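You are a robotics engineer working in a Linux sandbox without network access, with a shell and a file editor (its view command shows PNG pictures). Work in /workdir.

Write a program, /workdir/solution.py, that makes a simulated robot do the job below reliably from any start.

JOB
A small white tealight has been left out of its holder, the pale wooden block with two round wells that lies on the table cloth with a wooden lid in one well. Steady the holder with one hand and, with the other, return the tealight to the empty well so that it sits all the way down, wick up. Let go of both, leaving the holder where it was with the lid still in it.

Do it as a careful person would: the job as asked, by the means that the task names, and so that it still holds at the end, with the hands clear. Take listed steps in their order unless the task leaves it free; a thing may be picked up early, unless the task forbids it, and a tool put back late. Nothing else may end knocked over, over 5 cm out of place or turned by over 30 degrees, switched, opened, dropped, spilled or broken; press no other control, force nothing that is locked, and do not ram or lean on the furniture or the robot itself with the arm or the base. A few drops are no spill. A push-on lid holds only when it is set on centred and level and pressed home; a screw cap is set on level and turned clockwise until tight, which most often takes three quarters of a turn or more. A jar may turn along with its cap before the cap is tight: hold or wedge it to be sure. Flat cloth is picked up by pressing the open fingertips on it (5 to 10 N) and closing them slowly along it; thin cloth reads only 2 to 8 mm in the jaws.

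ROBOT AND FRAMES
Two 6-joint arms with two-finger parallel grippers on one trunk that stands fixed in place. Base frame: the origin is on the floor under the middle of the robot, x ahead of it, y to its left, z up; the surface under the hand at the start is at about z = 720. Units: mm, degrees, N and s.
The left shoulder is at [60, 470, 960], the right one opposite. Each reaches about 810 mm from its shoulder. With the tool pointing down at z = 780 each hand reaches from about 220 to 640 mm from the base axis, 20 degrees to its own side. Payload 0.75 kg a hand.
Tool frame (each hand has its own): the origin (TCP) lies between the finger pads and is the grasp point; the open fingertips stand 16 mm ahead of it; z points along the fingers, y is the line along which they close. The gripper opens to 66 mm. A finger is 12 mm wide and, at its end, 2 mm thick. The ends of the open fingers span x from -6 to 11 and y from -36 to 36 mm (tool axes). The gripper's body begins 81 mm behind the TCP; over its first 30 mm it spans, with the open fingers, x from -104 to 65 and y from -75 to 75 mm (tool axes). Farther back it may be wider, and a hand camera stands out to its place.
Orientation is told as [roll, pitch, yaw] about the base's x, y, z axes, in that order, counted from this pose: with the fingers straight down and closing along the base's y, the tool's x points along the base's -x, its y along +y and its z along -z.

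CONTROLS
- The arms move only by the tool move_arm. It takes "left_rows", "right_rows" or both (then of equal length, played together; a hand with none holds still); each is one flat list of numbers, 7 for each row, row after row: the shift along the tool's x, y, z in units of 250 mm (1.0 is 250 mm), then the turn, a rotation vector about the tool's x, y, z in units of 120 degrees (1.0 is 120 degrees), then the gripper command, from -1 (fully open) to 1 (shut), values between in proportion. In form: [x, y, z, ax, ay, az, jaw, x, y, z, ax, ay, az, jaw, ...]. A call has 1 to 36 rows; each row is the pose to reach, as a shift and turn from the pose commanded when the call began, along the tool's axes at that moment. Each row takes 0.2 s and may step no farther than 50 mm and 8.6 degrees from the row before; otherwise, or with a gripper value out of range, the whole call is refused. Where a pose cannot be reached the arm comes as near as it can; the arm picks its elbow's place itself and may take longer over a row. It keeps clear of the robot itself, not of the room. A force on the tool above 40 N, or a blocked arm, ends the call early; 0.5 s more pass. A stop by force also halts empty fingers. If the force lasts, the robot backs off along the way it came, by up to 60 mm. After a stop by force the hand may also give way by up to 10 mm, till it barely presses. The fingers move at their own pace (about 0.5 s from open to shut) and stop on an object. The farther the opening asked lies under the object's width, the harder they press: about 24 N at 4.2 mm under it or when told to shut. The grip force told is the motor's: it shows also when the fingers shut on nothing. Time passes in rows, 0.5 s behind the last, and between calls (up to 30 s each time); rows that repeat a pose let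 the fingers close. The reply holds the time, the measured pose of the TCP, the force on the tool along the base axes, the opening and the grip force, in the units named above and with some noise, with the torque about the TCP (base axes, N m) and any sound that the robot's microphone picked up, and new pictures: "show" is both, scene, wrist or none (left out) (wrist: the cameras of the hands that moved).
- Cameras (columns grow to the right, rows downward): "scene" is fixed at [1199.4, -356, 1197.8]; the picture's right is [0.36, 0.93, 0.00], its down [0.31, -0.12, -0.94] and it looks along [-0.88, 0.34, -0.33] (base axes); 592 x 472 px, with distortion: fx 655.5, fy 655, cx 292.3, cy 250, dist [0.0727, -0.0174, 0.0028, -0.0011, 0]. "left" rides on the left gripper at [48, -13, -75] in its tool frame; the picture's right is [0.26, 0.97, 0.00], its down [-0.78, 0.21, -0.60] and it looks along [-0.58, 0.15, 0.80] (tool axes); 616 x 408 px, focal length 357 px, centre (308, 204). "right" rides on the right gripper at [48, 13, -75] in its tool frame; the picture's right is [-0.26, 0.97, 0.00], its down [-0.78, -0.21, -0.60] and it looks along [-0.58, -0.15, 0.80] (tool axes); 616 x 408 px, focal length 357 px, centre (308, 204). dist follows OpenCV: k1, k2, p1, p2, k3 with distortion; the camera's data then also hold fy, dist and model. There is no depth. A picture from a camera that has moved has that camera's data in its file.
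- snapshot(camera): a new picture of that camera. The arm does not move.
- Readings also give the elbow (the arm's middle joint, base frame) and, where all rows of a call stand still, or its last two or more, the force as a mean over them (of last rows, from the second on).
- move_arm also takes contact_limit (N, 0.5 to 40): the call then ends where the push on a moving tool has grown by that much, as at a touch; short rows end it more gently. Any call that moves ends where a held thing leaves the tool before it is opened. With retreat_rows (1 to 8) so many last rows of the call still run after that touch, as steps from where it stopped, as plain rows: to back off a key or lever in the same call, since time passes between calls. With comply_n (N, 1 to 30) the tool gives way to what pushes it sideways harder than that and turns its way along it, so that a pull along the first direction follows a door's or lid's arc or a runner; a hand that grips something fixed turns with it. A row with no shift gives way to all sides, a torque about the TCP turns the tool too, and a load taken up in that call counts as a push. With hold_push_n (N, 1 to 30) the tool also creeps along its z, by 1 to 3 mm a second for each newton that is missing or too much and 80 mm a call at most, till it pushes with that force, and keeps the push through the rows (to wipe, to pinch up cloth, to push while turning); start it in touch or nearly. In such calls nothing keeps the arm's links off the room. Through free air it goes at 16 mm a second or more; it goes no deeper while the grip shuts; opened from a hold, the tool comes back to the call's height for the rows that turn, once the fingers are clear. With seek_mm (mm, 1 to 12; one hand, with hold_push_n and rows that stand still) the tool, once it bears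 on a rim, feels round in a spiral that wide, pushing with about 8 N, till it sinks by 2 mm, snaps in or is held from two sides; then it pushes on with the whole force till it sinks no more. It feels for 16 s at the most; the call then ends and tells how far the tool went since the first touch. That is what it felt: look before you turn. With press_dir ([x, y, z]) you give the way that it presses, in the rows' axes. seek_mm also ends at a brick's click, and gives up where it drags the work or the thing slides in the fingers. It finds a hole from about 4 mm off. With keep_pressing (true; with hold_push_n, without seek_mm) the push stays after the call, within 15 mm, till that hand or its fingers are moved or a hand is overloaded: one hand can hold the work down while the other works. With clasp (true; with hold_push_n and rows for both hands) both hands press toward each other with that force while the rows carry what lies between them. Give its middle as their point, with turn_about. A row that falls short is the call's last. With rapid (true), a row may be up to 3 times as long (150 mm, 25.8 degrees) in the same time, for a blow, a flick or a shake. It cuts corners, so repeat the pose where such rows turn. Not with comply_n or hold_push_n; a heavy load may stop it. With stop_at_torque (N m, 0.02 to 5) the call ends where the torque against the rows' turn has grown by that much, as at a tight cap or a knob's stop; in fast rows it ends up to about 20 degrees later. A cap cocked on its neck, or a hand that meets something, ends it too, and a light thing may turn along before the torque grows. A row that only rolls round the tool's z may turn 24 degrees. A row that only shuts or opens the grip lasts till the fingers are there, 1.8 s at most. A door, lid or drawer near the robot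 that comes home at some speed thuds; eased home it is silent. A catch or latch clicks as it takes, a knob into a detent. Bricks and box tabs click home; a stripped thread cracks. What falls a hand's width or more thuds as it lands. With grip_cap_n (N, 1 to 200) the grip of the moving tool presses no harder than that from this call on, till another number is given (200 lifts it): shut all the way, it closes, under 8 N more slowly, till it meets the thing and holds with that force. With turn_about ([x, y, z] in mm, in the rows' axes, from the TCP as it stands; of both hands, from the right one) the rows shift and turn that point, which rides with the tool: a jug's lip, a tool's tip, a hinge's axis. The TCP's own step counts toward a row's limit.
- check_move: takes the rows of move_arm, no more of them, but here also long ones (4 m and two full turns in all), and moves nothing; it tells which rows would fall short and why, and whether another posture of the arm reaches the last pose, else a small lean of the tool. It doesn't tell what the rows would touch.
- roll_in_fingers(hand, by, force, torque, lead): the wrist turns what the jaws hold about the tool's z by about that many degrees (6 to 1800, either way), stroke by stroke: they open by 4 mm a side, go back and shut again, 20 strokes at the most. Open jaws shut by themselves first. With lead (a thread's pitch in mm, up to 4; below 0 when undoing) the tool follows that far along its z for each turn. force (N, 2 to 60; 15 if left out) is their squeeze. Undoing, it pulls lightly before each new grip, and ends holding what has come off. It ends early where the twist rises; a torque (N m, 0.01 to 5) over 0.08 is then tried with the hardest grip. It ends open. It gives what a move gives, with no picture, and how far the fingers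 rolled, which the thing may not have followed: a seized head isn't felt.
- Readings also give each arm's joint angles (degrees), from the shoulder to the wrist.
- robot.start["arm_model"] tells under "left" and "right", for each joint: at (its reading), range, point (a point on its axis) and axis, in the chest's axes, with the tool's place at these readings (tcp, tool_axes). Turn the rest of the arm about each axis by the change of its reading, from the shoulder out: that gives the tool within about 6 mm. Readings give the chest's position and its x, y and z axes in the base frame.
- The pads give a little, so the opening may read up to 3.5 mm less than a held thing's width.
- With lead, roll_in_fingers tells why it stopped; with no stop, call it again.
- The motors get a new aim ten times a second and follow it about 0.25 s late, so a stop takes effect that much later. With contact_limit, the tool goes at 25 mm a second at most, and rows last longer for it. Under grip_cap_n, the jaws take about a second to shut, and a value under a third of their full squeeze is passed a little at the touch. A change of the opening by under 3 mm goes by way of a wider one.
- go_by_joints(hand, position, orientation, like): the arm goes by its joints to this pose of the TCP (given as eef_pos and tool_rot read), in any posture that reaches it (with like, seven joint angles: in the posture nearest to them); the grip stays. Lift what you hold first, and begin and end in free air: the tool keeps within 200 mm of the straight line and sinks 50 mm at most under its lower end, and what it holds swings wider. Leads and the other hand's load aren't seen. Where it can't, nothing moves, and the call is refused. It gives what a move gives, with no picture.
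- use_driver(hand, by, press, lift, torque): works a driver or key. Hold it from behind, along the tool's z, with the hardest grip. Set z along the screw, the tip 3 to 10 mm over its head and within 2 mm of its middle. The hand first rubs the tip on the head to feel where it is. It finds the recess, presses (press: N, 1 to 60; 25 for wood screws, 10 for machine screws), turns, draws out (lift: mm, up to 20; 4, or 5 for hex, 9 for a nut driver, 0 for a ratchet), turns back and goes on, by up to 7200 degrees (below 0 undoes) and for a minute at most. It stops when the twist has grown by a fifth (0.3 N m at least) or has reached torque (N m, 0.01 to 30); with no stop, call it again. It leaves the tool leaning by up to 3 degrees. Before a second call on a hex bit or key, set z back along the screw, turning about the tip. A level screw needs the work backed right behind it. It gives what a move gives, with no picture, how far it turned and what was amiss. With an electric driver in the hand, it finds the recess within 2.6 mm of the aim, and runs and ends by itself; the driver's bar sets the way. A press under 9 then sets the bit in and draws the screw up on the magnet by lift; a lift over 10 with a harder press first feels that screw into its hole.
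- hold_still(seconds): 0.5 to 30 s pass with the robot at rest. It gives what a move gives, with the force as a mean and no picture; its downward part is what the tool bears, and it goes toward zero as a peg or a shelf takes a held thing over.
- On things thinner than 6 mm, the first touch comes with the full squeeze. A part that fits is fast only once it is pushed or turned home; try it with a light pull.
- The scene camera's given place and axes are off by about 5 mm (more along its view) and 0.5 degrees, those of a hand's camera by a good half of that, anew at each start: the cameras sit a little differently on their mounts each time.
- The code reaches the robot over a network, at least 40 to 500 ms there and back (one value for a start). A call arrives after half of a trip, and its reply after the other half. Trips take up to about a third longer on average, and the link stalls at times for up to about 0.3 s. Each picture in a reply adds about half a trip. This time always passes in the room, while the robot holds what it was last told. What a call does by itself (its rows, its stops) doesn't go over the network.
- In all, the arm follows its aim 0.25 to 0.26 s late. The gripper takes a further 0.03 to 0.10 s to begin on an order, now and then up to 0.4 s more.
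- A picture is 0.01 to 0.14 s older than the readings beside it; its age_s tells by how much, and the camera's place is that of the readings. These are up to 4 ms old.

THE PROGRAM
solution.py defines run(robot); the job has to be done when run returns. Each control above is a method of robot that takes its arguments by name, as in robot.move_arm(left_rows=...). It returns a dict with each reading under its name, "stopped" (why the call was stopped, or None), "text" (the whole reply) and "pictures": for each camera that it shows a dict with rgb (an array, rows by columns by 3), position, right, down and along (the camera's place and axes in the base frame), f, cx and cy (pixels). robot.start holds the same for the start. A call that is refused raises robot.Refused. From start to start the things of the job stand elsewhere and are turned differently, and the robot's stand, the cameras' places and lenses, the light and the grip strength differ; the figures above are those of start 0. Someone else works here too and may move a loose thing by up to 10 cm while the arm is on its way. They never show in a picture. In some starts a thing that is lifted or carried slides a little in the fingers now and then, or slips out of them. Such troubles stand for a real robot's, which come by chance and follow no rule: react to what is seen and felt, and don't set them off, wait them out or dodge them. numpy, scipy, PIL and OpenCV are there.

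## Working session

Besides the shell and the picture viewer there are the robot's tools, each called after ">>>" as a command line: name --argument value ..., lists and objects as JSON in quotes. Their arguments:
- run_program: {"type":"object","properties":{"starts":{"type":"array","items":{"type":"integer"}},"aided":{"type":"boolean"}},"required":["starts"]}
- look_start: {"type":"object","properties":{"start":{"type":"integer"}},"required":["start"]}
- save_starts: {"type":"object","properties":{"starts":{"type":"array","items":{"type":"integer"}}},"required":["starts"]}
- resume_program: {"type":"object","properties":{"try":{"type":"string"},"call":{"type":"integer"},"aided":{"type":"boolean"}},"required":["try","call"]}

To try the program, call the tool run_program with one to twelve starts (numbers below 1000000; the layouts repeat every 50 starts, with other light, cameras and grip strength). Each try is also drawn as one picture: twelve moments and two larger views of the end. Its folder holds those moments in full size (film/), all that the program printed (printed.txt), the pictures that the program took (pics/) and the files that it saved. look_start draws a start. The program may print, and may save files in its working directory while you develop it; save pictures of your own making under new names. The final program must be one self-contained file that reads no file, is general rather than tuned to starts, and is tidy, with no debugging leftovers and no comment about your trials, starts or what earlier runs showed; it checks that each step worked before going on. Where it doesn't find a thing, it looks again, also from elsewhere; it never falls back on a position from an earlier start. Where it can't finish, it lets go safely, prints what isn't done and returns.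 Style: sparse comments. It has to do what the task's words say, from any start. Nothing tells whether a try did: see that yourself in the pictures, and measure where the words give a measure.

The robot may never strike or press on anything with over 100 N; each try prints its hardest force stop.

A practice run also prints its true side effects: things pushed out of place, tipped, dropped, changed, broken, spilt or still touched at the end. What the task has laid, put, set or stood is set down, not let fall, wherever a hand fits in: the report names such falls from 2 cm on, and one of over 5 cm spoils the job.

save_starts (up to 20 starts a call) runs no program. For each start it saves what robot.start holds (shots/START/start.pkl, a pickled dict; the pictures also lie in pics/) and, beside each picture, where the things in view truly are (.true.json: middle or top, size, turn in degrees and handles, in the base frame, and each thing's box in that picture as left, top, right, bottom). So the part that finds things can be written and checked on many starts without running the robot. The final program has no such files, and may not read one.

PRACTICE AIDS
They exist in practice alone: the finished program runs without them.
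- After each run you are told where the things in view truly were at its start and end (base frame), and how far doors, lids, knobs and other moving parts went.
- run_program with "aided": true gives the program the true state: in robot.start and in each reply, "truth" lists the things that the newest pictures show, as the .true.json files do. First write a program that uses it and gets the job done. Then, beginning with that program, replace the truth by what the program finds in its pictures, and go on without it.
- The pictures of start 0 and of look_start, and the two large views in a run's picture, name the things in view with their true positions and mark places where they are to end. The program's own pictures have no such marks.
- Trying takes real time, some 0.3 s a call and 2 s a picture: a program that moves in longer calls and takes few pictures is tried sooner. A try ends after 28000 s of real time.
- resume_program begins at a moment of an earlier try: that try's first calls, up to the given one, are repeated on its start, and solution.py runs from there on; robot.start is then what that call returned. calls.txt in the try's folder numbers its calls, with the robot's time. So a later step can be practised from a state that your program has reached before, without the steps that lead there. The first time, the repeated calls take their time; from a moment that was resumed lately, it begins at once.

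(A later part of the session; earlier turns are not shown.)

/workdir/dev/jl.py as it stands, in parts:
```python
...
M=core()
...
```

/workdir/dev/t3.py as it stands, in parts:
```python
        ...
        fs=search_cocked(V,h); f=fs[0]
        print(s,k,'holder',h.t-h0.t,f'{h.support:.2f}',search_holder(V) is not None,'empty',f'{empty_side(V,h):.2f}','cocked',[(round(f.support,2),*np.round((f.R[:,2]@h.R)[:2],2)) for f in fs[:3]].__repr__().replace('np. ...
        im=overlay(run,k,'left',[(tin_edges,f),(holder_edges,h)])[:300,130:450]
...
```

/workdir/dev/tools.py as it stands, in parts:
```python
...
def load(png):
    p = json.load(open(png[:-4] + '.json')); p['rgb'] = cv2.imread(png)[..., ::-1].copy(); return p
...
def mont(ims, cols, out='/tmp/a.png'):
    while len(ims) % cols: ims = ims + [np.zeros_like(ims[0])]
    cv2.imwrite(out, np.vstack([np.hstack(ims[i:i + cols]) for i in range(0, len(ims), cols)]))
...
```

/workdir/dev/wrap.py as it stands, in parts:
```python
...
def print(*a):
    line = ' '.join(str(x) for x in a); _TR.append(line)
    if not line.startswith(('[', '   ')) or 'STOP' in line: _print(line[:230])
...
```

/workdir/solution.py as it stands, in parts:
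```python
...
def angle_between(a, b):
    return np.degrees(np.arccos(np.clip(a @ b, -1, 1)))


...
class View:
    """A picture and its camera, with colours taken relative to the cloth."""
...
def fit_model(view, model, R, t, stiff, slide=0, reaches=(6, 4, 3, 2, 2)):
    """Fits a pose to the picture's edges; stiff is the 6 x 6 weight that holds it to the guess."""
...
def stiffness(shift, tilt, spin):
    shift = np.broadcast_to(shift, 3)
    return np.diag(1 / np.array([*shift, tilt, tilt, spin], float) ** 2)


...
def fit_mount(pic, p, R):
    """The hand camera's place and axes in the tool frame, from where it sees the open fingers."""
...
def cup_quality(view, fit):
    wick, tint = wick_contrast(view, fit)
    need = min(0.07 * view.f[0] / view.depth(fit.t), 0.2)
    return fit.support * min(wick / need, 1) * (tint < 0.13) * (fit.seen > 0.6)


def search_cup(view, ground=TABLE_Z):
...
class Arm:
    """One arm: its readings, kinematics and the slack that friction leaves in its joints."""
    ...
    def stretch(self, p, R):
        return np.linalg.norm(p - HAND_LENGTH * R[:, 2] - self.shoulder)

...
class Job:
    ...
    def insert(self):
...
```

View /workdir/runs/035_start1011/film.png

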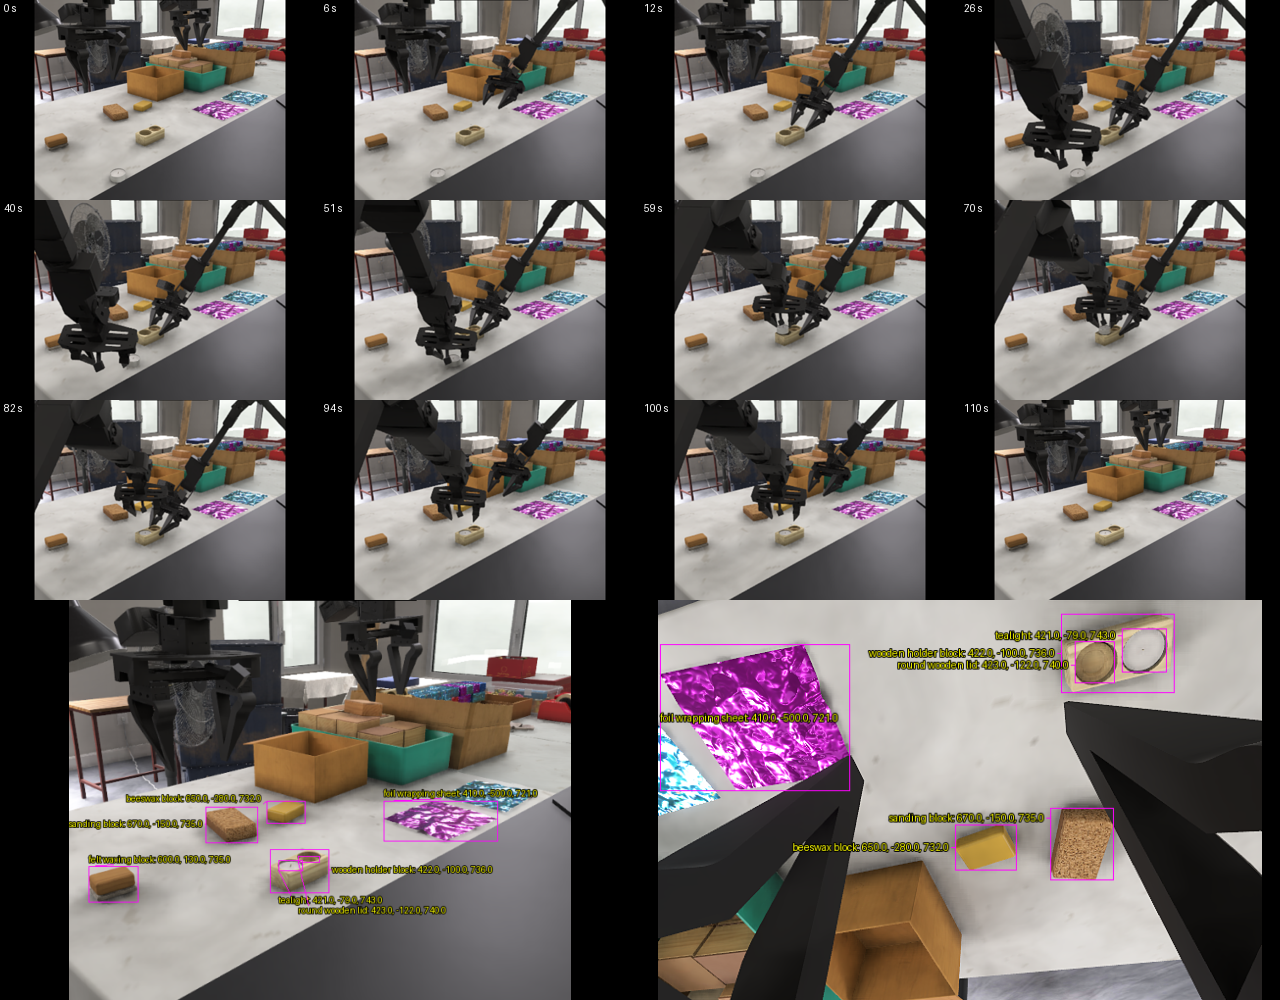

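>>> run_program --starts '[1012,1013,1014,1015,1016,1017,1018,1019,1020,1021,1022,1023]'

```text
start 1012: the program ran to its end; ended at 99 s after 45 calls; force stops 0; side effects: none; picture: runs/036_start1012/film.png
truly, at the start (base frame, mm): wooden holder block middle [420.0, -50.0, 736.0], turned -90.0 degrees; tealight middle [535.0, 46.0, 728.0], turned 175.0 degrees; block top [420.0, -29.0, 735.0], turned -90.0 degrees; round wooden lid middle [420.0, -72.0, 740.0], turned -90.0 degrees; felt waxing block middle [600.0, 180.0, 735.0], turned -98.0 degrees; beeswax block middle [650.0, -230.0, 732.0], turned -78.0 degrees; foil wrapping sheet middle [410.0, -450.0, 721.0], its own corners [[338.0, -355.0, 721.0], [324.0, -534.0, 720.0], [484.0, -545.0, 720.0], [495.0, -367.0, 721.0]], 100% lying open; sanding block middle [670.0, -100.0, 735.0], turned -15.0 degrees
truly, at the end (base frame, mm): wooden holder block middle [420.0, -49.0, 736.0], turned -90.0 degrees; tealight middle [420.0, -28.0, 743.0], turned 162.0 degrees; block top [420.0, -28.0, 735.0], turned -90.0 degrees; round wooden lid middle [420.0, -71.0, 740.0], turned -90.0 degrees; felt waxing block middle [600.0, 180.0, 735.0], turned -98.0 degrees; beeswax block middle [650.0, -230.0, 732.0], turned -78.0 degrees; foil wrapping sheet middle [410.0, -450.0, 721.0], its own corners [[338.0, -355.0, 721.0], [324.0, -534.0, 720.0], [484.0, -545.0, 720.0], [495.0, -367.0, 721.0]], 100% lying open; sanding block middle [670.0, -100.0, 735.0], turned -15.0 degrees
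The tealight sits in its well.

start 1013: the program ran to its end; ended at 230 s after 80 calls; force stops 0; side effects: none; picture: runs/036_start1013/film.png
truly, at the start (base frame, mm): wooden holder block middle [470.0, -50.0, 736.0], turned -90.0 degrees; tealight middle [567.0, 49.0, 728.0], turned 108.0 degrees; block top [470.0, -29.0, 735.0], turned -90.0 degrees; round wooden lid middle [470.0, -72.0, 740.0], turned -90.0 degrees
truly, at the end (base frame, mm): wooden holder block middle [471.0, -50.0, 736.0], turned -90.0 degrees; tealight middle [471.0, -28.0, 743.0], turned 97.0 degrees; block top [471.0, -28.0, 735.0], turned -90.0 degrees; round wooden lid middle [471.0, -72.0, 740.0], turned -90.0 degrees
truly, parts that move: inspection lamp switch slides from 0 (shut) to 2 (open) mm: -0 at the start, -0 to -0 on the way, -0 at the end
Looking again: the tealight is no longer where it was
Looking again: something hinders the hand on its way to the tealight
Looking again: the tealight is no longer where it was
Looking again: something hinders the hand on its way to the tealight
Looking again: something hinders the hand on its way to the tealight
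Looking again: the tealight is no longer where it was
The tealight sits in its well.

start 1014: the program ran to its end; ended at 135 s after 63 calls; force stops 0; side effects: none; picture: runs/036_start1014/film.png
truly, at the start (base frame, mm): wooden holder block middle [420.0, -100.0, 736.0], turned -90.0 degrees; tealight middle [525.0, 100.0, 728.0], turned 4.0 degrees; block top [420.0, -79.0, 735.0], turned -90.0 degrees; round wooden lid middle [420.0, -122.0, 740.0], turned -90.0 degrees; felt waxing block middle [600.0, 130.0, 735.0], turned -98.0 degrees; sanding block middle [670.0, -150.0, 735.0], turned -15.0 degrees; beeswax block middle [650.0, -280.0, 732.0], turned -78.0 degrees; foil wrapping sheet middle [410.0, -500.0, 721.0], its own corners [[338.0, -405.0, 721.0], [324.0, -584.0, 720.0], [484.0, -595.0, 720.0], [495.0, -417.0, 721.0]], 100% lying open
truly, at the end (base frame, mm): wooden holder block middle [420.0, -101.0, 736.0], turned -90.0 degrees; tealight middle [420.0, -78.0, 743.0], turned -9.0 degrees; block top [421.0, -79.0, 735.0], turned -90.0 degrees; round wooden lid middle [420.0, -122.0, 740.0], turned -91.0 degrees; felt waxing block middle [600.0, 130.0, 735.0], turned -98.0 degrees; sanding block middle [670.0, -150.0, 735.0], turned -15.0 degrees; beeswax block middle [650.0, -280.0, 732.0], turned -78.0 degrees; foil wrapping sheet middle [410.0, -500.0, 721.0], its own corners [[338.0, -405.0, 721.0], [324.0, -584.0, 720.0], [484.0, -595.0, 720.0], [495.0, -417.0, 721.0]], 100% lying open
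Looking again: the tealight sits badly in the fingers
The tealight sits in its well.

start 1015: the program ran to its end; ended at 95 s after 43 calls; force stops 0; side effects: none; picture: runs/036_start1015/film.png
truly, at the start (base frame, mm): wooden holder block middle [470.0, -50.0, 736.0], turned -90.0 degrees; tealight middle [494.0, 85.0, 728.0], turned -35.0 degrees; block top [470.0, -29.0, 735.0], turned -90.0 degrees; round wooden lid middle [470.0, -72.0, 740.0], turned -90.0 degrees; felt waxing block middle [650.0, 180.0, 735.0], turned -98.0 degrees
truly, at the end (base frame, mm): wooden holder block middle [470.0, -50.0, 736.0], turned -91.0 degrees; tealight middle [470.0, -29.0, 743.0], turned -44.0 degrees; block top [470.0, -29.0, 735.0], turned -91.0 degrees; round wooden lid middle [470.0, -72.0, 740.0], turned -90.0 degrees; felt waxing block middle [650.0, 180.0, 735.0], turned -98.0 degrees
The tealight sits in its well.

start 1016: the program ran to its end; ended at 131 s after 51 calls; force stops 0; side effects: none; picture: runs/036_start1016/film.png
truly, at the start (base frame, mm): wooden holder block middle [420.0, -50.0, 736.0], turned -90.0 degrees; tealight middle [346.0, -13.0, 728.0], turned -155.0 degrees; block top [420.0, -29.0, 735.0], turned -90.0 degrees; round wooden lid middle [420.0, -72.0, 740.0], turned -90.0 degrees; felt waxing block middle [600.0, 180.0, 735.0], turned -98.0 degrees; beeswax block middle [650.0, -230.0, 732.0], turned -78.0 degrees; foil wrapping sheet middle [410.0, -450.0, 721.0], its own corners [[338.0, -355.0, 721.0], [324.0, -534.0, 720.0], [484.0, -545.0, 720.0], [495.0, -367.0, 721.0]], 100% lying open; sanding block middle [670.0, -100.0, 735.0], turned -15.0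 degrees
truly, at the end (base frame, mm): wooden holder block middle [421.0, -50.0, 736.0], turned -89.0 degrees; tealight middle [420.0, -28.0, 743.0], turned -141.0 degrees; block top [420.0, -28.0, 735.0], turned -89.0 degrees; round wooden lid middle [422.0, -71.0, 740.0], turned -88.0 degrees; beeswax block middle [650.0, -230.0, 732.0], turned -78.0 degrees; foil wrapping sheet middle [410.0, -450.0, 721.0], its own corners [[338.0, -355.0, 721.0], [324.0, -534.0, 720.0], [484.0, -545.0, 720.0], [495.0, -367.0, 721.0]], 100% lying open; sanding block middle [670.0, -100.0, 735.0], turned -15.0 degrees
Looking again: the tealight is no longer where it was
The tealight sits in its well.

start 1017: the program ran to its end; ended at 104 s after 44 calls; force stops 0; side effects: none; picture: runs/036_start1017/film.png
truly, at the start (base frame, mm): wooden holder block middle [470.0, -100.0, 736.0], turned -90.0 degrees; tealight middle [536.0, 82.0, 728.0], turned 117.0 degrees; block top [470.0, -79.0, 735.0], turned -90.0 degrees; round wooden lid middle [470.0, -122.0, 740.0], turned -90.0 degrees; foil wrapping sheet middle [460.0, -500.0, 721.0], its own corners [[388.0, -405.0, 721.0], [374.0, -584.0, 720.0], [534.0, -595.0, 720.0], [545.0, -417.0, 721.0]], 100% lying open; felt waxing block middle [650.0, 130.0, 735.0], turned -98.0 degrees; beeswax block middle [700.0, -280.0, 732.0], turned -78.0 degrees; sanding block middle [720.0, -150.0, 735.0], turned -15.0 degrees
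truly, at the end (base frame, mm): wooden holder block middle [470.0, -100.0, 736.0], turned -90.0 degrees; tealight middle [470.0, -79.0, 743.0], turned 104.0 degrees; block top [470.0, -79.0, 735.0], turned -90.0 degrees; round wooden lid middle [471.0, -122.0, 740.0], turned -89.0 degrees; foil wrapping sheet middle [460.0, -500.0, 721.0], its own corners [[388.0, -405.0, 721.0], [374.0, -584.0, 720.0], [534.0, -595.0, 720.0], [545.0, -417.0, 721.0]], 100% lying open; felt waxing block middle [650.0, 130.0, 735.0], turned -98.0 degrees; beeswax block middle [700.0, -280.0, 732.0], turned -78.0 degrees; sanding block middle [720.0, -150.0, 735.0], turned -15.0 degrees
The tealight sits in its well.

start 1018: the program ran to its end; ended at 89 s after 37 calls; force stops 0; side effects: none; picture: runs/036_start1018/film.png
truly, at the start (base frame, mm): wooden holder block middle [420.0, -50.0, 736.0], turned -90.0 degrees; tealight middle [495.0, 132.0, 728.0], turned -109.0 degrees; block top [420.0, -29.0, 735.0], turned -90.0 degrees; felt waxing block middle [600.0, 180.0, 735.0], turned -98.0 degrees; round wooden lid middle [420.0, -72.0, 740.0], turned -90.0 degrees; sanding block middle [670.0, -100.0, 735.0], turned -15.0 degrees
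truly, at the end (base frame, mm): wooden holder block middle [421.0, -50.0, 736.0], turned -90.0 degrees; tealight middle [421.0, -28.0, 743.0], turned -124.0 degrees; block top [421.0, -28.0, 735.0], turned -90.0 degrees; round wooden lid middle [421.0, -71.0, 740.0], turned -90.0 degrees; sanding block middle [670.0, -100.0, 735.0], turned -15.0 degrees
The tealight sits in its well.

start 1019: the program ran to its end; ended at 95 s after 39 calls; force stops 0; side effects: none; picture: runs/036_start1019/film.png
truly, at the start (base frame, mm): wooden holder block middle [370.0, 0.0, 736.0], turned -90.0 degrees; tealight middle [339.0, 164.0, 728.0], turned 113.0 degrees; block top [370.0, 21.0, 735.0], turned -90.0 degrees; round wooden lid middle [370.0, -22.0, 740.0], turned -90.0 degrees; felt waxing block middle [550.0, 230.0, 735.0], turned -98.0 degrees
truly, at the end (base frame, mm): wooden holder block middle [368.0, 1.0, 736.0], turned -91.0 degrees; tealight middle [368.0, 23.0, 743.0], turned 104.0 degrees; block top [368.0, 23.0, 735.0], turned -91.0 degrees; round wooden lid middle [367.0, -20.0, 740.0], turned -91.0 degrees; felt waxing block middle [550.0, 230.0, 735.0], turned -98.0 degrees; foil wrapping sheet middle [360.0, -400.0, 721.0], its own corners [[288.0, -305.0, 721.0], [274.0, -484.0, 720.0], [434.0, -495.0, 720.0], [445.0, -317.0, 721.0]], 100% lying open; beeswax block middle [600.0, -180.0, 732.0], turned -78.0 degrees
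The tealight sits in its well.

start 1020: the program ran to its end; ended at 102 s after 37 calls; force stops 0; side effects: none; picture: runs/036_start1020/film.png
truly, at the start (base frame, mm): wooden holder block middle [420.0, -100.0, 736.0], turned -90.0 degrees; tealight middle [525.0, -4.0, 728.0], turned 79.0 degrees; block top [420.0, -79.0, 735.0], turned -90.0 degrees; felt waxing block middle [600.0, 130.0, 735.0], turned -98.0 degrees; round wooden lid middle [420.0, -122.0, 740.0], turned -90.0 degrees; beeswax block middle [650.0, -280.0, 732.0], turned -78.0 degrees; foil wrapping sheet middle [410.0, -500.0, 721.0], its own corners [[338.0, -405.0, 721.0], [324.0, -584.0, 720.0], [484.0, -595.0, 720.0], [495.0, -417.0, 721.0]], 100% lying open; sanding block middle [670.0, -150.0, 735.0], turned -15.0 degrees
truly, at the end (base frame, mm): wooden holder block middle [422.0, -99.0, 736.0], turned -89.0 degrees; tealight middle [422.0, -78.0, 743.0], turned 69.0 degrees; block top [421.0, -78.0, 735.0], turned -89.0 degrees; felt waxing block middle [600.0, 130.0, 735.0], turned -98.0 degrees; round wooden lid middle [423.0, -121.0, 740.0], turned -89.0 degrees; beeswax block middle [650.0, -280.0, 732.0], turned -78.0 degrees; foil wrapping sheet middle [410.0, -500.0, 721.0], its own corners [[338.0, -405.0, 721.0], [324.0, -584.0, 720.0], [484.0, -595.0, 720.0], [495.0, -417.0, 721.0]], 100% lying open; sanding block middle [670.0, -150.0, 735.0], turned -15.0 degrees
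The tealight sits in its well.

start 1021: the program ran to its end; ended at 93 s after 36 calls; force stops 0; side effects: none; picture: runs/036_start1021/film.png
truly, at the start (base frame, mm): wooden holder block middle [370.0, -50.0, 736.0], turned -90.0 degrees; tealight middle [251.0, 78.0, 728.0], turned 94.0 degrees; block top [370.0, -29.0, 735.0], turned -90.0 degrees; round wooden lid middle [370.0, -72.0, 740.0], turned -90.0 degrees; beeswax block middle [600.0, -230.0, 732.0], turned -78.0 degrees; sanding block middle [620.0, -100.0, 735.0], turned -15.0 degrees; felt waxing block middle [550.0, 180.0, 735.0], turned -98.0 degrees; foil wrapping sheet middle [360.0, -450.0, 721.0], its own corners [[288.0, -355.0, 721.0], [274.0, -534.0, 720.0], [434.0, -545.0, 720.0], [445.0, -367.0, 721.0]], 100% lying open; small carton middle [741.0, -427.0, 775.0], turned -87.0 degrees
truly, at the end (base frame, mm): wooden holder block middle [370.0, -49.0, 736.0], turned -89.0 degrees; tealight middle [370.0, -28.0, 743.0], turned 155.0 degrees; block top [370.0, -28.0, 735.0], turned -89.0 degrees; round wooden lid middle [371.0, -71.0, 740.0], turned -90.0 degrees; beeswax block middle [600.0, -230.0, 732.0], turned -78.0 degrees; sanding block middle [620.0, -100.0, 735.0], turned -15.0 degrees; felt waxing block middle [550.0, 180.0, 735.0], turned -98.0 degrees; foil wrapping sheet middle [360.0, -450.0, 721.0], its own corners [[288.0, -355.0, 721.0], [274.0, -534.0, 720.0], [434.0, -545.0, 720.0], [445.0, -367.0, 721.0]], 100% lying open; small carton middle [741.0, -427.0, 775.0], turned -87.0 degrees
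The tealight sits in its well.

start 1022: the program ran to its end; ended at 86 s after 34 calls; force stops 0; side effects: none; picture: runs/036_start1022/film.png
truly, at the start (base frame, mm): wooden holder block middle [420.0, -50.0, 736.0], turned -90.0 degrees; tealight middle [543.0, 95.0, 728.0], turned -174.0 degrees; block top [420.0, -29.0, 735.0], turned -90.0 degrees; round wooden lid middle [420.0, -72.0, 740.0], turned -90.0 degrees; beeswax block middle [650.0, -230.0, 732.0], turned -78.0 degrees; foil wrapping sheet middle [410.0, -450.0, 721.0], its own corners [[338.0, -355.0, 721.0], [324.0, -534.0, 720.0], [484.0, -545.0, 720.0], [495.0, -367.0, 721.0]], 100% lying open; sanding block middle [670.0, -100.0, 735.0], turned -15.0 degrees; felt waxing block middle [600.0, 180.0, 735.0], turned -98.0 degrees
truly, at the end (base frame, mm): wooden holder block middle [420.0, -50.0, 736.0], turned -89.0 degrees; tealight middle [420.0, -28.0, 743.0], turned 169.0 degrees; block top [420.0, -28.0, 735.0], turned -89.0 degrees; round wooden lid middle [420.0, -71.0, 740.0], turned -89.0 degrees; beeswax block middle [650.0, -230.0, 732.0], turned -78.0 degrees; foil wrapping sheet middle [410.0, -450.0, 721.0], its own corners [[338.0, -355.0, 721.0], [324.0, -534.0, 720.0], [484.0, -545.0, 720.0], [495.0, -367.0, 721.0]], 100% lying open; sanding block middle [670.0, -100.0, 735.0], turned -15.0 degrees; felt waxing block middle [600.0, 180.0, 735.0], turned -98.0 degrees
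truly, parts that move: inspection lamp switch slides from 0 (shut) to 2 (open) mm: -0 at the start, -0 to -0 on the way, -0 at the end
The tealight sits in its well.

start 1023: the program ran to its end; ended at 98 s after 36 calls; force stops 0; side effects: none; picture: runs/036_start1023/film.png
truly, at the start (base frame, mm): wooden holder block middle [470.0, 0.0, 736.0], turned -90.0 degrees; tealight middle [391.0, 45.0, 728.0], turned 82.0 degrees; block top [470.0, 21.0, 735.0], turned -90.0 degrees; round wooden lid middle [470.0, -22.0, 740.0], turned -90.0 degrees; foil wrapping sheet middle [460.0, -400.0, 721.0], its own corners [[388.0, -305.0, 721.0], [374.0, -484.0, 720.0], [534.0, -495.0, 720.0], [545.0, -317.0, 721.0]], 100% lying open; felt waxing block middle [650.0, 230.0, 735.0], turned -98.0 degrees; beeswax block middle [700.0, -180.0, 732.0], turned -78.0 degrees; sanding block middle [720.0, -50.0, 735.0], turned -15.0 degrees
truly, at the end (base frame, mm): wooden holder block middle [470.0, -1.0, 736.0], turned -90.0 degrees; tealight middle [471.0, 21.0, 743.0], turned 87.0 degrees; block top [470.0, 21.0, 735.0], turned -90.0 degrees; round wooden lid middle [470.0, -22.0, 740.0], turned -90.0 degrees; foil wrapping sheet middle [460.0, -400.0, 721.0], its own corners [[388.0, -305.0, 721.0], [374.0, -484.0, 720.0], [534.0, -495.0, 720.0], [545.0, -317.0, 721.0]], 100% lying open; beeswax block middle [700.0, -180.0, 732.0], turned -78.0 degrees; sanding block middle [720.0, -50.0, 735.0], turned -15.0 degrees
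The tealight sits in its well.
```

View /workdir/runs/036_start1013/film.png

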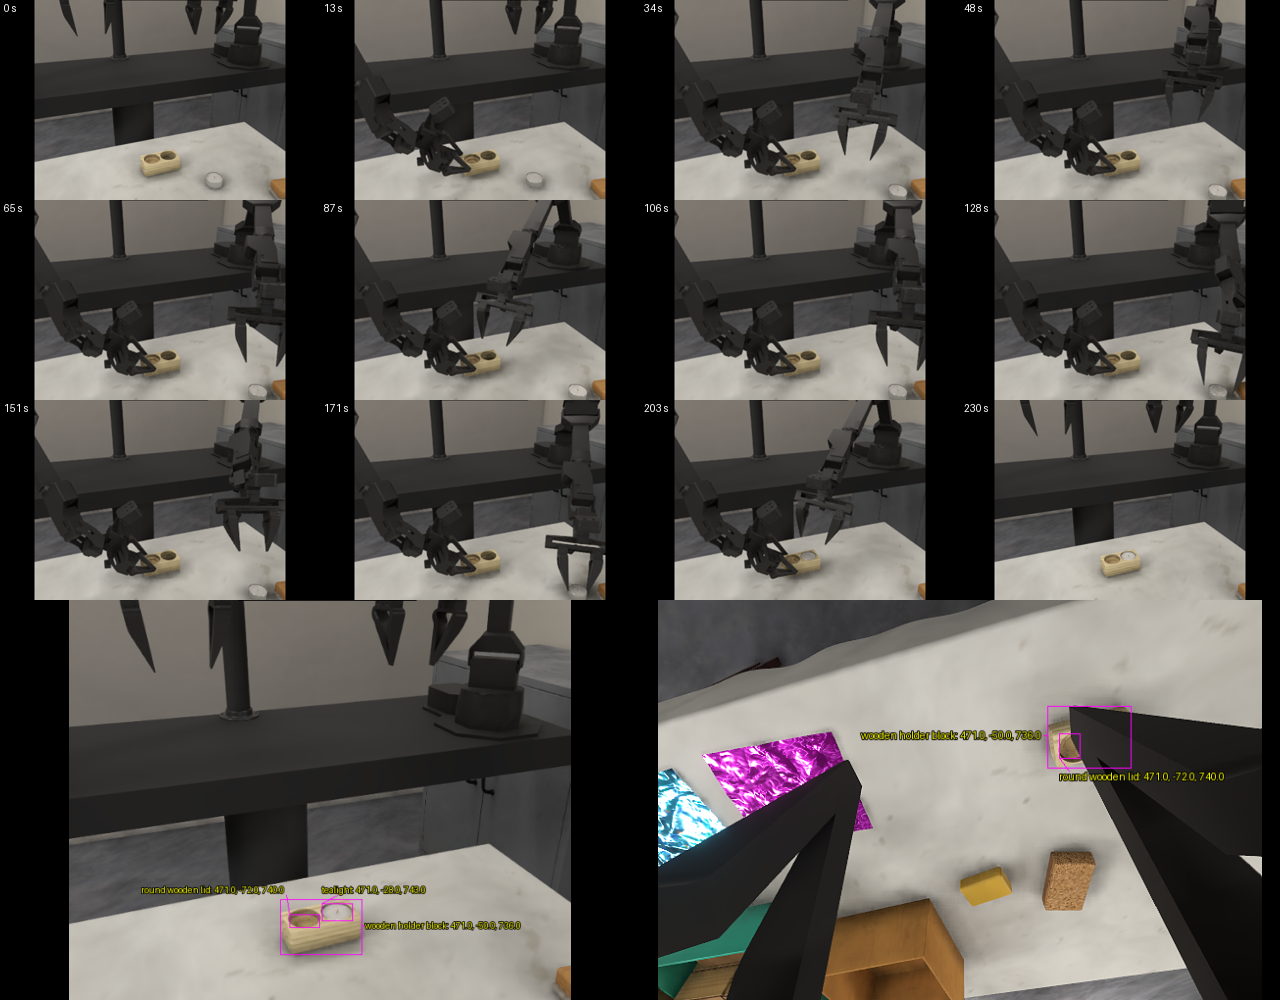

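```bash
cd /workdir && ls runs/036_start1013 runs/036_start1013/pics | tr '\n' ' '; head -c 1500 runs/036_start1013/calls.txt; echo; python3 - <<'EOF'
import json,glob,numpy as np
for f in sorted(glob.glob('runs/036_start1013/pics/*.json')):
    j=json.load(open(f)); print(f[-15:-5],np.round(j['position']),np.round(j['along'],2))
EOF
```

```text
runs/036_start1013: calls.txt film film.png pics printed.txt solution.py  runs/036_start1013/pics: 000_left.json 000_left.png 000_right.json 000_right.png 000_scene.json 000_scene.png 001_scene.json 001_scene.png 002_right.json 002_right.png 004_right.json 004_right.png 005_right.json 005_right.png 007_right.json 007_right.png 009_left.json 009_left.png 011_left.json 011_left.png 012_left.json 012_left.png 014_left.json 014_left.png 015_left.json 015_left.png 019_left.json 019_left.png 021_left.json 021_left.png 022_left.json 022_left.png 024_left.json 024_left.png 025_left.json 025_left.png 027_left.json 027_left.png 028_left.json 028_left.png 034_left.json 034_left.png 036_left.json 036_left.png 037_left.json 037_left.png 041_left.json 041_left.png 043_left.json 043_left.png 044_left.json 044_left.png 046_left.json 046_left.png 047_left.json 047_left.png 049_left.json 049_left.png 054_left.json 054_left.png 056_left.json 056_left.png 057_left.json 057_left.png 059_left.json 059_left.png 060_left.json 060_left.png 061_left.json 061_left.png 067_left.json 067_left.png 068_left.json 068_left.png 070_left.json 070_left.png 074_left.json 074_left.png 075_left.json 075_left.png 076_left.json 076_left.png 078_left.json 078_left.png 079_left.json 079_left.png 080_left.json 080_left.png 081_left.json 081_left.png 083_left.json 083_left.png 084_left.json 084_left.png 085_left.json 085_left.png 087_left.json 087_left.png 088_left.json 088_left.png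 089_left.json 089_left.png 090_left.json 090_left.png 096_left.json 096_left.png 103_left.json 103_left.png 1 0.3 s snapshot
2 6.7 s move_arm
3 9.8 s move_arm
4 12.6 s move_arm
5 15.1 s move_arm
6 16.8 s move_arm
7 21.2 s move_arm
8 24.2 s move_arm
9 27.7 s move_arm
10 31.1 s move_arm
11 34.3 s move_arm
12 36.0 s move_arm
13 38.8 s move_arm
14 41.9 s move_arm
15 45.3 s move_arm
16 48.3 s move_arm
17 51.8 s move_arm
18 54.9 s move_arm
19 57.7 s move_arm
20 60.0 s move_arm
21 61.8 s move_arm
22 65.1 s move_arm
23 67.2 s move_arm
24 71.2 s move_arm
25 75.2 s move_arm
26 78.4 s move_arm
27 80.2 s move_arm
28 82.9 s move_arm
29 86.7 s move_arm
30 90.6 s move_arm
31 93.7 s move_arm
32 96.4 s move_arm
33 98.8 s move_arm
34 101.1 s move_arm
35 102.9 s move_arm
36 106.2 s move_arm
37 108.5 s move_arm
38 112.5 s move_arm
39 116.5 s move_arm
40 119.9 s move_arm
41 122.6 s move_arm
42 125.2 s move_arm
43 127.5 s move_arm
44 129.3 s move_arm
45 132.6 s move_arm
46 134.9 s move_arm
47 138.9 s move_arm
48 142.9 s move_arm
49 146.6 s move_arm
50 148.3 s move_arm
51 151.1 s move_arm
52 154.8 s move_arm
53 158.8 s move_arm
54 161.8 s move_arm
55 164.5 s move_arm
56 166.9 s move_arm
57 169.3 s move_arm
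58 171.0 s move_arm
59 174.2 s move_arm
60 179.2 s move_arm
61 181.8 s move_arm
62 183.9 s move_arm
63 185.9 s move_arm
64 188.1 s move_arm
65 190.5 s move_arm
66 192.3 s move_arm
67 194.9 s move_arm
68 196.4 s move_arm
69 198.9 s move_arm
70 201.5 s move_arm
71 203.3 s move_arm
72 206.2 s move_arm
73 209.1 s move_arm
74 210.7 s move_arm
75 213.2 s move_arm
76 215.5 s move_arm
77 217.3 s move_arm
78 21
s/000_left [ 271.  142. 1105.] [ 0.57  0.16 -0.8 ]
/000_right [ 265. -153. 1122.] [ 0.57 -0.16 -0.8 ]
/000_scene [1008. -244. 1150.] [-0.86  0.31 -0.41]
/001_scene [1008. -244. 1150.] [-0.86  0.31 -0.41]
/002_right [ 447. -246.  812.] [ 0.14  0.99 -0.01]
/004_right [ 452. -210.  785.] [ 0.12  0.99 -0.05]
/005_right [ 451. -184.  762.] [ 0.12  0.99 -0.05]
/007_right [ 451. -168.  750.] [ 0.12  0.99 -0.05]
s/009_left [354.  87. 852.] [ 0.68 -0.61 -0.4 ]
s/011_left [322. 130. 897.] [ 0.69 -0.61 -0.39]
s/012_left [388.  52. 819.] [ 0.69 -0.6  -0.4 ]
s/014_left [439. 137. 847.] [ 0.8  -0.47 -0.38]
s/015_left [471. 122. 815.] [ 0.75 -0.54 -0.38]
s/019_left [395.  50. 830.] [ 0.7  -0.6  -0.38]
s/021_left [441. 137. 839.] [ 0.79 -0.47 -0.39]
s/022_left [400. 171. 881.] [ 0.8  -0.46 -0.39]
s/024_left [502. 179. 841.] [ 0.85 -0.36 -0.4 ]
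s/025_left [525. 174. 808.] [ 0.86 -0.43 -0.27]
s/027_left [544. 163. 787.] [ 0.86 -0.44 -0.27]
s/028_left [554. 156. 781.] [ 0.86 -0.44 -0.26]
s/034_left [394.  52. 829.] [ 0.71 -0.6  -0.38]
s/036_left [499. 182. 842.] [ 0.85 -0.35 -0.4 ]
s/037_left [511. 145. 803.] [ 0.95 -0.21 -0.22]
s/041_left [393.  54. 826.] [ 0.7  -0.59 -0.4 ]
s/043_left [499. 182. 840.] [ 0.85 -0.36 -0.38]
s/044_left [523. 175. 807.] [ 0.86 -0.44 -0.28]
s/046_left [542. 162. 786.] [ 0.86 -0.44 -0.27]
s/047_left [553. 157. 781.] [ 0.86 -0.45 -0.26]
s/049_left [557. 154. 777.] [ 0.85 -0.46 -0.26]
s/054_left [394.  53. 829.] [ 0.7  -0.6  -0.39]
s/056_left [496. 182. 840.] [ 0.85 -0.36 -0.39]
s/057_left [542. 198. 805.] [ 0.74 -0.64 -0.22]
s/059_left [549. 179. 781.] [ 0.74 -0.65 -0.2 ]
s/060_left [560. 169. 773.] [ 0.73 -0.66 -0.19]
s/061_left [563. 167. 772.] [ 0.74 -0.65 -0.18]
s/067_left [396.  53. 829.] [ 0.7  -0.6  -0.38]
s/068_left [497. 182. 841.] [ 0.85 -0.36 -0.39]
s/070_left [510. 144. 802.] [ 0.95 -0.21 -0.22]
s/074_left [394.  53. 826.] [ 0.7  -0.6  -0.39]
s/075_left [496. 183. 839.] [ 0.84 -0.36 -0.4 ]
s/076_left [526. 172. 810.] [ 0.86 -0.43 -0.27]
s/078_left [544. 163. 784.] [ 0.86 -0.44 -0.27]
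s/079_left [551. 157. 776.] [ 0.86 -0.44 -0.28]
s/080_left [554. 157. 767.] [ 0.85 -0.44 -0.28]
s/081_left [554. 156. 767.] [ 0.85 -0.44 -0.28]
s/083_left [554. 157. 817.] [ 0.85 -0.45 -0.28]
s/084_left [410.  47. 816.] [ 0.69 -0.67 -0.29]
s/085_left [406.  43. 808.] [ 0.69 -0.67 -0.29]
s/087_left [408.  39. 805.] [ 0.68 -0.67 -0.29]
s/088_left [408.  37. 802.] [ 0.68 -0.67 -0.29]
s/089_left [409.  37. 799.] [ 0.69 -0.67 -0.29]
s/090_left [409.  38. 796.] [ 0.67 -0.68 -0.3 ]
s/096_left [394.  50. 832.] [ 0.7  -0.6  -0.38]
s/103_left [392.  51. 831.] [ 0.7  -0.6  -0.38]
```

```bash
cd /workdir && cat dev/see.py dev/act.py dev/wrap.py > solution.py; cat dev/x5.py
```

```text
_LAY=[(337,59),(373,40),(508,2),(398,103),(435,163),(389,155),(499,2),(453,96),(357,25),(461,29),(459,26),(325,106),(535,46),(567,49),(525,100),(494,85),(346,-13),(536,82),(495,132),(339,164)]
def _layout(start):
    st=start['truth']; c=[x for x in st if x['name']=='tealight'][0]['centre']
    return int(np.argmin([np.hypot(c[0]-a,c[1]-b) for a,b in _LAY]))
_SPOTS=[(52,10),(-50,-20),(62,30),(-90,100),(50,10),(0,74),(55,-25),(-55,-60),(49,0),(75,-20),(-45,62),(45,62)]
_run0=_run
def _run(robot):
    job=Job(robot); job.calibrate(); job.locate_holder(); view,holder=job.inspect_holder()
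    for _ in range(3):
        try: job.free_hands(); job.fetch_cup(); break
        except Setback as e: print('prep',e)
    x,y=_SPOTS[_layout(robot.start)%12]; arm=job.picker
    spot=np.array([x,y,job.table_z+CUP_H]); spot[:2]+=holder.t[:2]
    tilt=np.degrees(np.arctan2(-job.in_hand.R[0,2],-job.in_hand.R[2,2]))
    cup=Fit(holder.R,spot); best=None
    for swing in range(-90,91,10):
        for t in (tilt,tilt+6,tilt-6):
            R=arm.aim(spot,holder.R[:,2],lean(t)[2],swing); p=spot-R@job.in_hand.t
            if arm.stretch(p,R)>FULL_REACH-10 or room_to_trunk(p,R)<0: continue
            f,b=(holder_distance(holder,part@R.T+p).min() for part in hand_outline(46))
            c=max(6-f,0)*2+max(5-b,0)*2+abs(swing)/60+abs(t-tilt)/6
            if best is None or c<best[0]: best=(c,swing,t,f,b,p,R)
    print('SPOT',spot,best and best[:5])
    if best is None: job.set_down()
    else:
        p,R=best[5:]
        for h,s in ((52,20),(10,8),(0,3)): job.go(arm,p+h*UP,R,s)
        job.carrier=None; job.set_jaws(arm,46); job.rise(arm,80)
    arm.opening=OPEN; job.go_home(arm)
    r=robot.hold_still(seconds=1); start=dict(robot.start); start.update({k:v for k,v in r.items() if k!='pictures'})
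    start['pictures']={c:robot.snapshot(camera=c)['pictures'][c] for c in ('left','right','scene')}
    print('SECOND at',robot.n)
    first=robot.start; robot.start=start
    try: _run0(robot)
    finally: robot.start=first
```

>>> run_program --starts '[1013,1014]' --aided true

```text
start 1013: the program ran to its end; ended at 114 s after 43 calls; force stops 0; side effects: none; picture: runs/037_start1013/film.png
truly, at the start (base frame, mm): wooden holder block middle [470.0, -50.0, 736.0], turned -90.0 degrees; tealight middle [567.0, 49.0, 728.0], turned 108.0 degrees; block top [470.0, -29.0, 735.0], turned -90.0 degrees; round wooden lid middle [470.0, -72.0, 740.0], turned -90.0 degrees
truly, at the end (base frame, mm): wooden holder block middle [471.0, -50.0, 736.0], turned -90.0 degrees; tealight middle [472.0, -28.0, 743.0], turned 100.0 degrees; block top [471.0, -28.0, 735.0], turned -90.0 degrees; round wooden lid middle [471.0, -71.0, 740.0], turned -90.0 degrees
The tealight sits in its well.

start 1014: the program ran to its end; ended at 87 s after 39 calls; force stops 0; side effects: none; picture: runs/037_start1014/film.png
truly, at the start (base frame, mm): wooden holder block middle [420.0, -100.0, 736.0], turned -90.0 degrees; tealight middle [525.0, 100.0, 728.0], turned 4.0 degrees; block top [420.0, -79.0, 735.0], turned -90.0 degrees; round wooden lid middle [420.0, -122.0, 740.0], turned -90.0 degrees; felt waxing block middle [600.0, 130.0, 735.0], turned -98.0 degrees; sanding block middle [670.0, -150.0, 735.0], turned -15.0 degrees; beeswax block middle [650.0, -280.0, 732.0], turned -78.0 degrees; foil wrapping sheet middle [410.0, -500.0, 721.0], its own corners [[338.0, -405.0, 721.0], [324.0, -584.0, 720.0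], [484.0, -595.0, 720.0], [495.0, -417.0, 721.0]], 100% lying open
truly, at the end (base frame, mm): wooden holder block middle [419.0, -100.0, 736.0], turned -91.0 degrees; tealight middle [420.0, -79.0, 743.0], turned -14.0 degrees; block top [420.0, -79.0, 735.0], turned -91.0 degrees; round wooden lid middle [420.0, -122.0, 740.0], turned -90.0 degrees; felt waxing block middle [600.0, 130.0, 735.0], turned -98.0 degrees; sanding block middle [670.0, -150.0, 735.0], turned -15.0 degrees; beeswax block middle [650.0, -280.0, 732.0], turned -78.0 degrees; foil wrapping sheet middle [410.0, -500.0, 721.0], its own corners [[338.0, -405.0, 721.0], [324.0, -584.0, 720.0], [484.0, -595.0, 720.0], [495.0, -417.0, 721.0]], 100% lying open
The tealight sits in its well.
```

```bash
cd /workdir && cp dev/sol_035.py solution.py && cat dev/tools.py | head -40; cat > dev/t24.py <<'EOF'
import sys; sys.path.insert(0,'dev')
from pic import *
np.set_printoptions(precision=1,suppress=True,linewidth=200)
run='runs/036_start1013'
st,log=pickle.load(open('runs/037_start1013/log.pkl','rb'))
A=M.Arm('left',st)
p0=load(run+'/pics/000_left.png'); V0=M.View(p0)
Rm=A.R.T@V0.R; tm=(V0.C-A.p)@A.R
mnt=M.fit_mount(p0,A.p,A.R)[:2]
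print(tm)
cup=None
for f in sorted(glob.glob(run+'/pics/*_left.png'))[1:]:
    n=int(f[-12:-9])
    if n>81: break
    p=load(f); V=M.View(p); R=V.R@Rm.T; t=V.C-R@tm
    Vm=M.View(p,mnt)
    c=M.search_cup(Vm)
    fo=None
    if cup is not None:
        fo=M.fit_model(Vm,M.cup_edges,cup.R,cup.t,M.stiffness(5,1,20),slide=20)
    tilt=M.angle_between(R[:,2],-M.UP)
    print(n,'tcp',t,'tilt %.0f'%tilt,'stretch %.0f'%A.stretch(t,R),'| search',None if c is None else (c.t,c.R[:2,2]*57.3,round(c.support,2)),'| follow',None if fo is None else (fo.t,round(fo.support,2),round(float(M.cup_quality(Vm,fo)),2)))
    if fo is not None and M.cup_quality(Vm,fo)>0.45: cup=fo
    elif c is not None: cup=c
EOF
python3 dev/t24.py 2>&1 | sed 's/array//g; s/np.float64//g'
```

```text
import json, pickle, glob, os, re, sys
import numpy as np, cv2
from scipy.spatial.transform import Rotation as Ro
np.set_printoptions(precision=2, suppress=True, linewidth=190)
R0 = np.diag([-1, 1, -1.])
NOM = {'left': (np.array([48, -12.8, -75.1]), np.array([0.256, 0.9667, 0.]), np.array([-0.5767, 0.153, 0.8025])),
       'right': (np.array([48, 12.8, -74.7]), np.array([-0.256, 0.9667, 0.]), np.array([-0.5767, -0.153, 0.8025]))}
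def load(png):
    p = json.load(open(png[:-4] + '.json')); p['rgb'] = cv2.imread(png)[..., ::-1].copy(); return p
def tool_of(d, h):
    return np.array(d[h + '_eef_pos'], float), Ro.from_euler('xyz', d[h + '_tool_rot'], degrees=True).as_matrix() @ R0
def truth_of(s):
    return {x['name']: x for x in json.load(open(f'shots/{s}/pics/000_scene.true.json'))['things']}
def draw(V, pic, fits, zoom=3, size=(200, 150), centre=None, flip=False, label=''):
    view, im = V, np.ascontiguousarray(pic['rgb'][..., ::-1])
    c = view.project(fits[0].t) if centre is None else np.array(centre)
    o = np.round(c - np.array(size) / 2)
    M = np.array([[zoom, 0, -o[0] * zoom], [0, zoom, -o[1] * zoom]], float)
    im = cv2.warpAffine(im, M, (int(size[0] * zoom), int(size[1] * zoom)), flags=cv2.INTER_CUBIC)
    for f in fits:
        E, P, uv, n, r, w, J = f.debug
        for u, ri, wi in zip(uv, r, w):
            col = (255, 0, 0) if wi < .1 else (0, 255, 0) if abs(ri) < 1 else (0, 0, 255)
            cv2.circle(im, tuple(np.round((u - o) * zoom * 8).astype(int)), 10, col, -1, cv2.LINE_AA, 3)
    if flip: im = np.ascontiguousarray(im[::-1, ::-1])
    cv2.putText(im, label, (4, 14), 0, .5, (255, 0, 255), 1)
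    return im
def mont(ims, cols, out='/tmp/a.png'):
    while len(ims) % cols: ims = ims + [np.zeros_like(ims[0])]
    cv2.imwrite(out, np.vstack([np.hstack(ims[i:i + cols]) for i in range(0, len(ims), cols)]))
def plot(series, w=290, h=190, title=''):
    im = np.full((h, w, 3), 255, np.uint8)
    X = np.concatenate([s[0] for s in series]); Y = np.concatenate([s[1] for s in series])
    x0, x1, y0, y1 = X.min(), X.max() + 1e-9, Y.min(), Y.max() + 1e-9
    f = lambda x, y: (int(35 + (x - x0) / (x1 - x0) * (w - 42)), int(h - 16 - (y - y0) / (y1 - y0) * (h - 32)))
    if y0 < 0 < y1: cv2.line(im, f(x0, 0), f(x1, 0), (200, 200, 200))
    for x, y, c, line in series:
        for i in range(len(x)):
            cv2.circle(im, f(x[i], y[i]), 2, c, -1)
            if line and i: cv2.line(im, f(x[i - 1], y[i - 1]), f(x[i], y[i]), c)
[ 47.8 -12.1 -75.1]
9 tcp [412.8  33.2 811.5] tilt 30 stretch 462 | search (([573.3,  42.4, 733.6]), ([-1.5, -3.7]), (0.9)) | follow None
11 tcp [381.6  75.3 857.7] tilt 31 stretch 412 | search (([570.2,  43.7, 729.6]), ([-1.1, -5. ]), (0.83)) | follow (([571.2,  43.6, 728.9]), (0.86), 0.86)
12 tcp [448.   -1.5 778.5] tilt 30 stretch 509 | search (([574.5,  43.2, 736.8]), ([-1.4, -4.7]), (0.89)) | follow (([574.4,  43.2, 736.9]), (0.89), 0.89)
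14 tcp [508.1  94.8 807.9] tilt 32 stretch 480 | search (([564.4,  49.4, 724.7]), ([-0.9, -5.5]), (0.89)) | follow (([569.6,  43.2, 734.2]), (0.18), 0.18)
15 tcp [536.2  73.6 776.7] tilt 31 stretch 516 | search (([640.8, 110.7, 733.2]), ([-1.1, -5. ]), (0.85)) | follow (([567.4,  50.8, 727.5]), (0.04), 0.0)
19 tcp [455.6  -3.4 791.3] tilt 32 stretch 512 | search None | follow (([640.8, 110.7, 733.2]), (0.0), 0.0)
21 tcp [509.1  94.3 799.2] tilt 31 stretch 483 | search None | follow (([638.3, 109.7, 731. ]), (0.76), 0.0)
22 tcp [468.8 129.4 840.7] tilt 31 stretch 433 | search (([637.2, 110.2, 727.2]), ([-0.5, -4.7]), (0.9)) | follow (([637.1, 110.1, 727.2]), (0.91), 0.91)
24 tcp [575.7 146.4 800.5] tilt 31 stretch 507 | search (([632.1, 115.3, 726.4]), ([ 0.1, -5.2]), (0.9)) | follow (([632.2, 115.2, 726.2]), (0.91), 0.91)
25 tcp [600.8 135.3 779. ] tilt 38 stretch 514 | search None | follow (([633.4, 114.6, 726.7]), (0.86), 0.86)
27 tcp [619.2 122.7 757.9] tilt 38 stretch 537 | search None | follow (([634.7, 114. , 727.9]), (0.84), 0.84)
28 tcp [628.9 115.7 752.5] tilt 38 stretch 548 | search None | follow (([635.7, 114.6, 728.7]), (0.89), 0.89)
34 tcp [455.   -0.7 790.1] tilt 32 stretch 510 | search None | follow (([635.7, 114.6, 728.7]), (0.0), 0.0)
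36 tcp [572.4 150.3 800.9] tilt 30 stretch 503 | search (([631.4, 115.2, 726. ]), ([ 0.4, -5.3]), (0.87)) | follow (([631.3, 115.1, 726. ]), (0.89), 0.89)
37 tcp [594.8 126.1 778.3] tilt 41 stretch 512 | search (([642.6, 119.6, 733.1]), ([-1.5, -6.3]), (0.85)) | follow (([631.6, 114.6, 727.7]), (0.07), 0.01)
41 tcp [453.1   1.  785.8] tilt 30 stretch 511 | search None | follow (([642.6, 119.6, 733.1]), (0.0), 0.0)
43 tcp [572.9 149.1 800.9] tilt 32 stretch 500 | search (([631.5, 114.6, 725.8]), ([-0.1, -5.5]), (0.92)) | follow (([631.4, 114.5, 725.8]), (0.92), 0.92)
44 tcp [598.4 135.6 777.3] tilt 37 stretch 513 | search (([633.3, 114.3, 726.8]), ([-0.1, -5.6]), (0.89)) | follow (([633.2, 114.2, 726.8]), (0.88), 0.88)
46 tcp [617.6 122.7 756.9] tilt 38 stretch 536 | search None | follow (([634.6, 113.6, 728. ]), (0.82), 0.82)
47 tcp [627.8 116.5 751.9] tilt 38 stretch 547 | search None | follow (([635.4, 114.3, 728.6]), (0.86), 0.86)
49 tcp [631.9 112.9 749.1] tilt 39 stretch 552 | search None | follow (([635.8, 114.2, 729. ]), (0.84), 0.84)
54 tcp [454.5  -0.3 789.3] tilt 31 stretch 510 | search None | follow (([635.8, 114.2, 729. ]), (0.0), 0.0)
56 tcp [569.7 149.3 800. ] tilt 31 stretch 499 | search (([631.7, 114.6, 725.9]), ([ 0.2, -5.1]), (0.89)) | follow (([631.5, 114.5, 725.9]), (0.89), 0.89)
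57 tcp [607.  140.9 779.7] tilt 41 stretch 515 | search (([627.5, 105.5, 727.8]), ([-0.8, -3.7]), (0.9)) | follow (([627.3, 105.6, 728.1]), (0.91), 0.91)
59 tcp [613.8 121.  757.5] tilt 42 stretch 529 | search (([625. , 110.6, 732.6]), ([ 0.8, -2.2]), (0.61)) | follow (([629.9, 104.4, 729.6]), (0.84), 0.84)
60 tcp [623.8 110.2 750.7] tilt 43 stretch 543 | search (([624.8, 113.5, 733.9]), ([ 1.5, -2.7]), (0.52)) | follow (([631. , 105.6, 730. ]), (0.85), 0.85)
61 tcp [628.  108.8 750.2] tilt 43 stretch 546 | search None | follow (([631.5, 106.1, 729.9]), (0.86), 0.86)
67 tcp [456.9  -0.2 789.9] tilt 31 stretch 511 | search None | follow (([631.5, 106.1, 729.9]), (0.0), 0.0)
68 tcp [570.6 149.3 801.1] tilt 31 stretch 500 | search (([631.7, 114.8, 725.7]), ([ 0.2, -5.3]), (0.88)) | follow (([631.9, 114.8, 725.5]), (0.87), 0.87)
70 tcp [593.7 124.7 777.5] tilt 41 stretch 513 | search (([642.8, 119.4, 733.4]), ([-1.5, -6.1]), (0.86)) | follow (([631.2, 122. , 728.5]), (0.14), 0.01)
74 tcp [454.2  -0.1 786.9] tilt 31 stretch 510 | search None | follow (([642.8, 119.4, 733.4]), (0.0), 0.0)
75 tcp [569.4 150.4 798.2] tilt 31 stretch 500 | search (([631.2, 114.4, 725.9]), ([ 0.3, -5.2]), (0.89)) | follow (([631.2, 114.2, 725.8]), (0.91), 0.91)
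76 tcp [601.1 133.6 781.2] tilt 38 stretch 514 | search None | follow (([633.7, 114.9, 726.7]), (0.9), 0.9)
78 tcp [619.3 122.9 754.9] tilt 38 stretch 537 | search None | follow (([634.3, 113.8, 727.9]), (0.85), 0.85)
79 tcp [625.9 117.7 746.2] tilt 37 stretch 548 | search None | follow (([635.3, 113.5, 728.8]), (0.9), 0.9)
80 tcp [629.1 117.2 737.3] tilt 37 stretch 552 | search None | follow (([635.2, 113. , 728.7]), (0.87), 0.87)
81 tcp [629.  116.2 737.3] tilt 37 stretch 552 | search None | follow (([635. , 112.5, 728.4]), (0.86), 0.86)
```

```bash
cd /workdir && cat > dev/mp.py <<'EOF'
import sys; sys.path.insert(0,'dev')
from tools import *
ims=[]
for a in sys.argv[2:]:
    im=cv2.imread(glob.glob(f'{sys.argv[1]}/pics/{int(a):03d}_*.png')[0]); cv2.putText(im,a,(4,16),0,.6,(255,0,255),2)
    ims.append(cv2.copyMakeBorder(im,0,max(0,420-im.shape[0]),0,max(0,640-im.shape[1]),0)[:420,:640])
mont(ims,2)
EOF
python3 dev/mp.py runs/036_start1013 24 28 49 61 75 80
```

```text
(no output)
```

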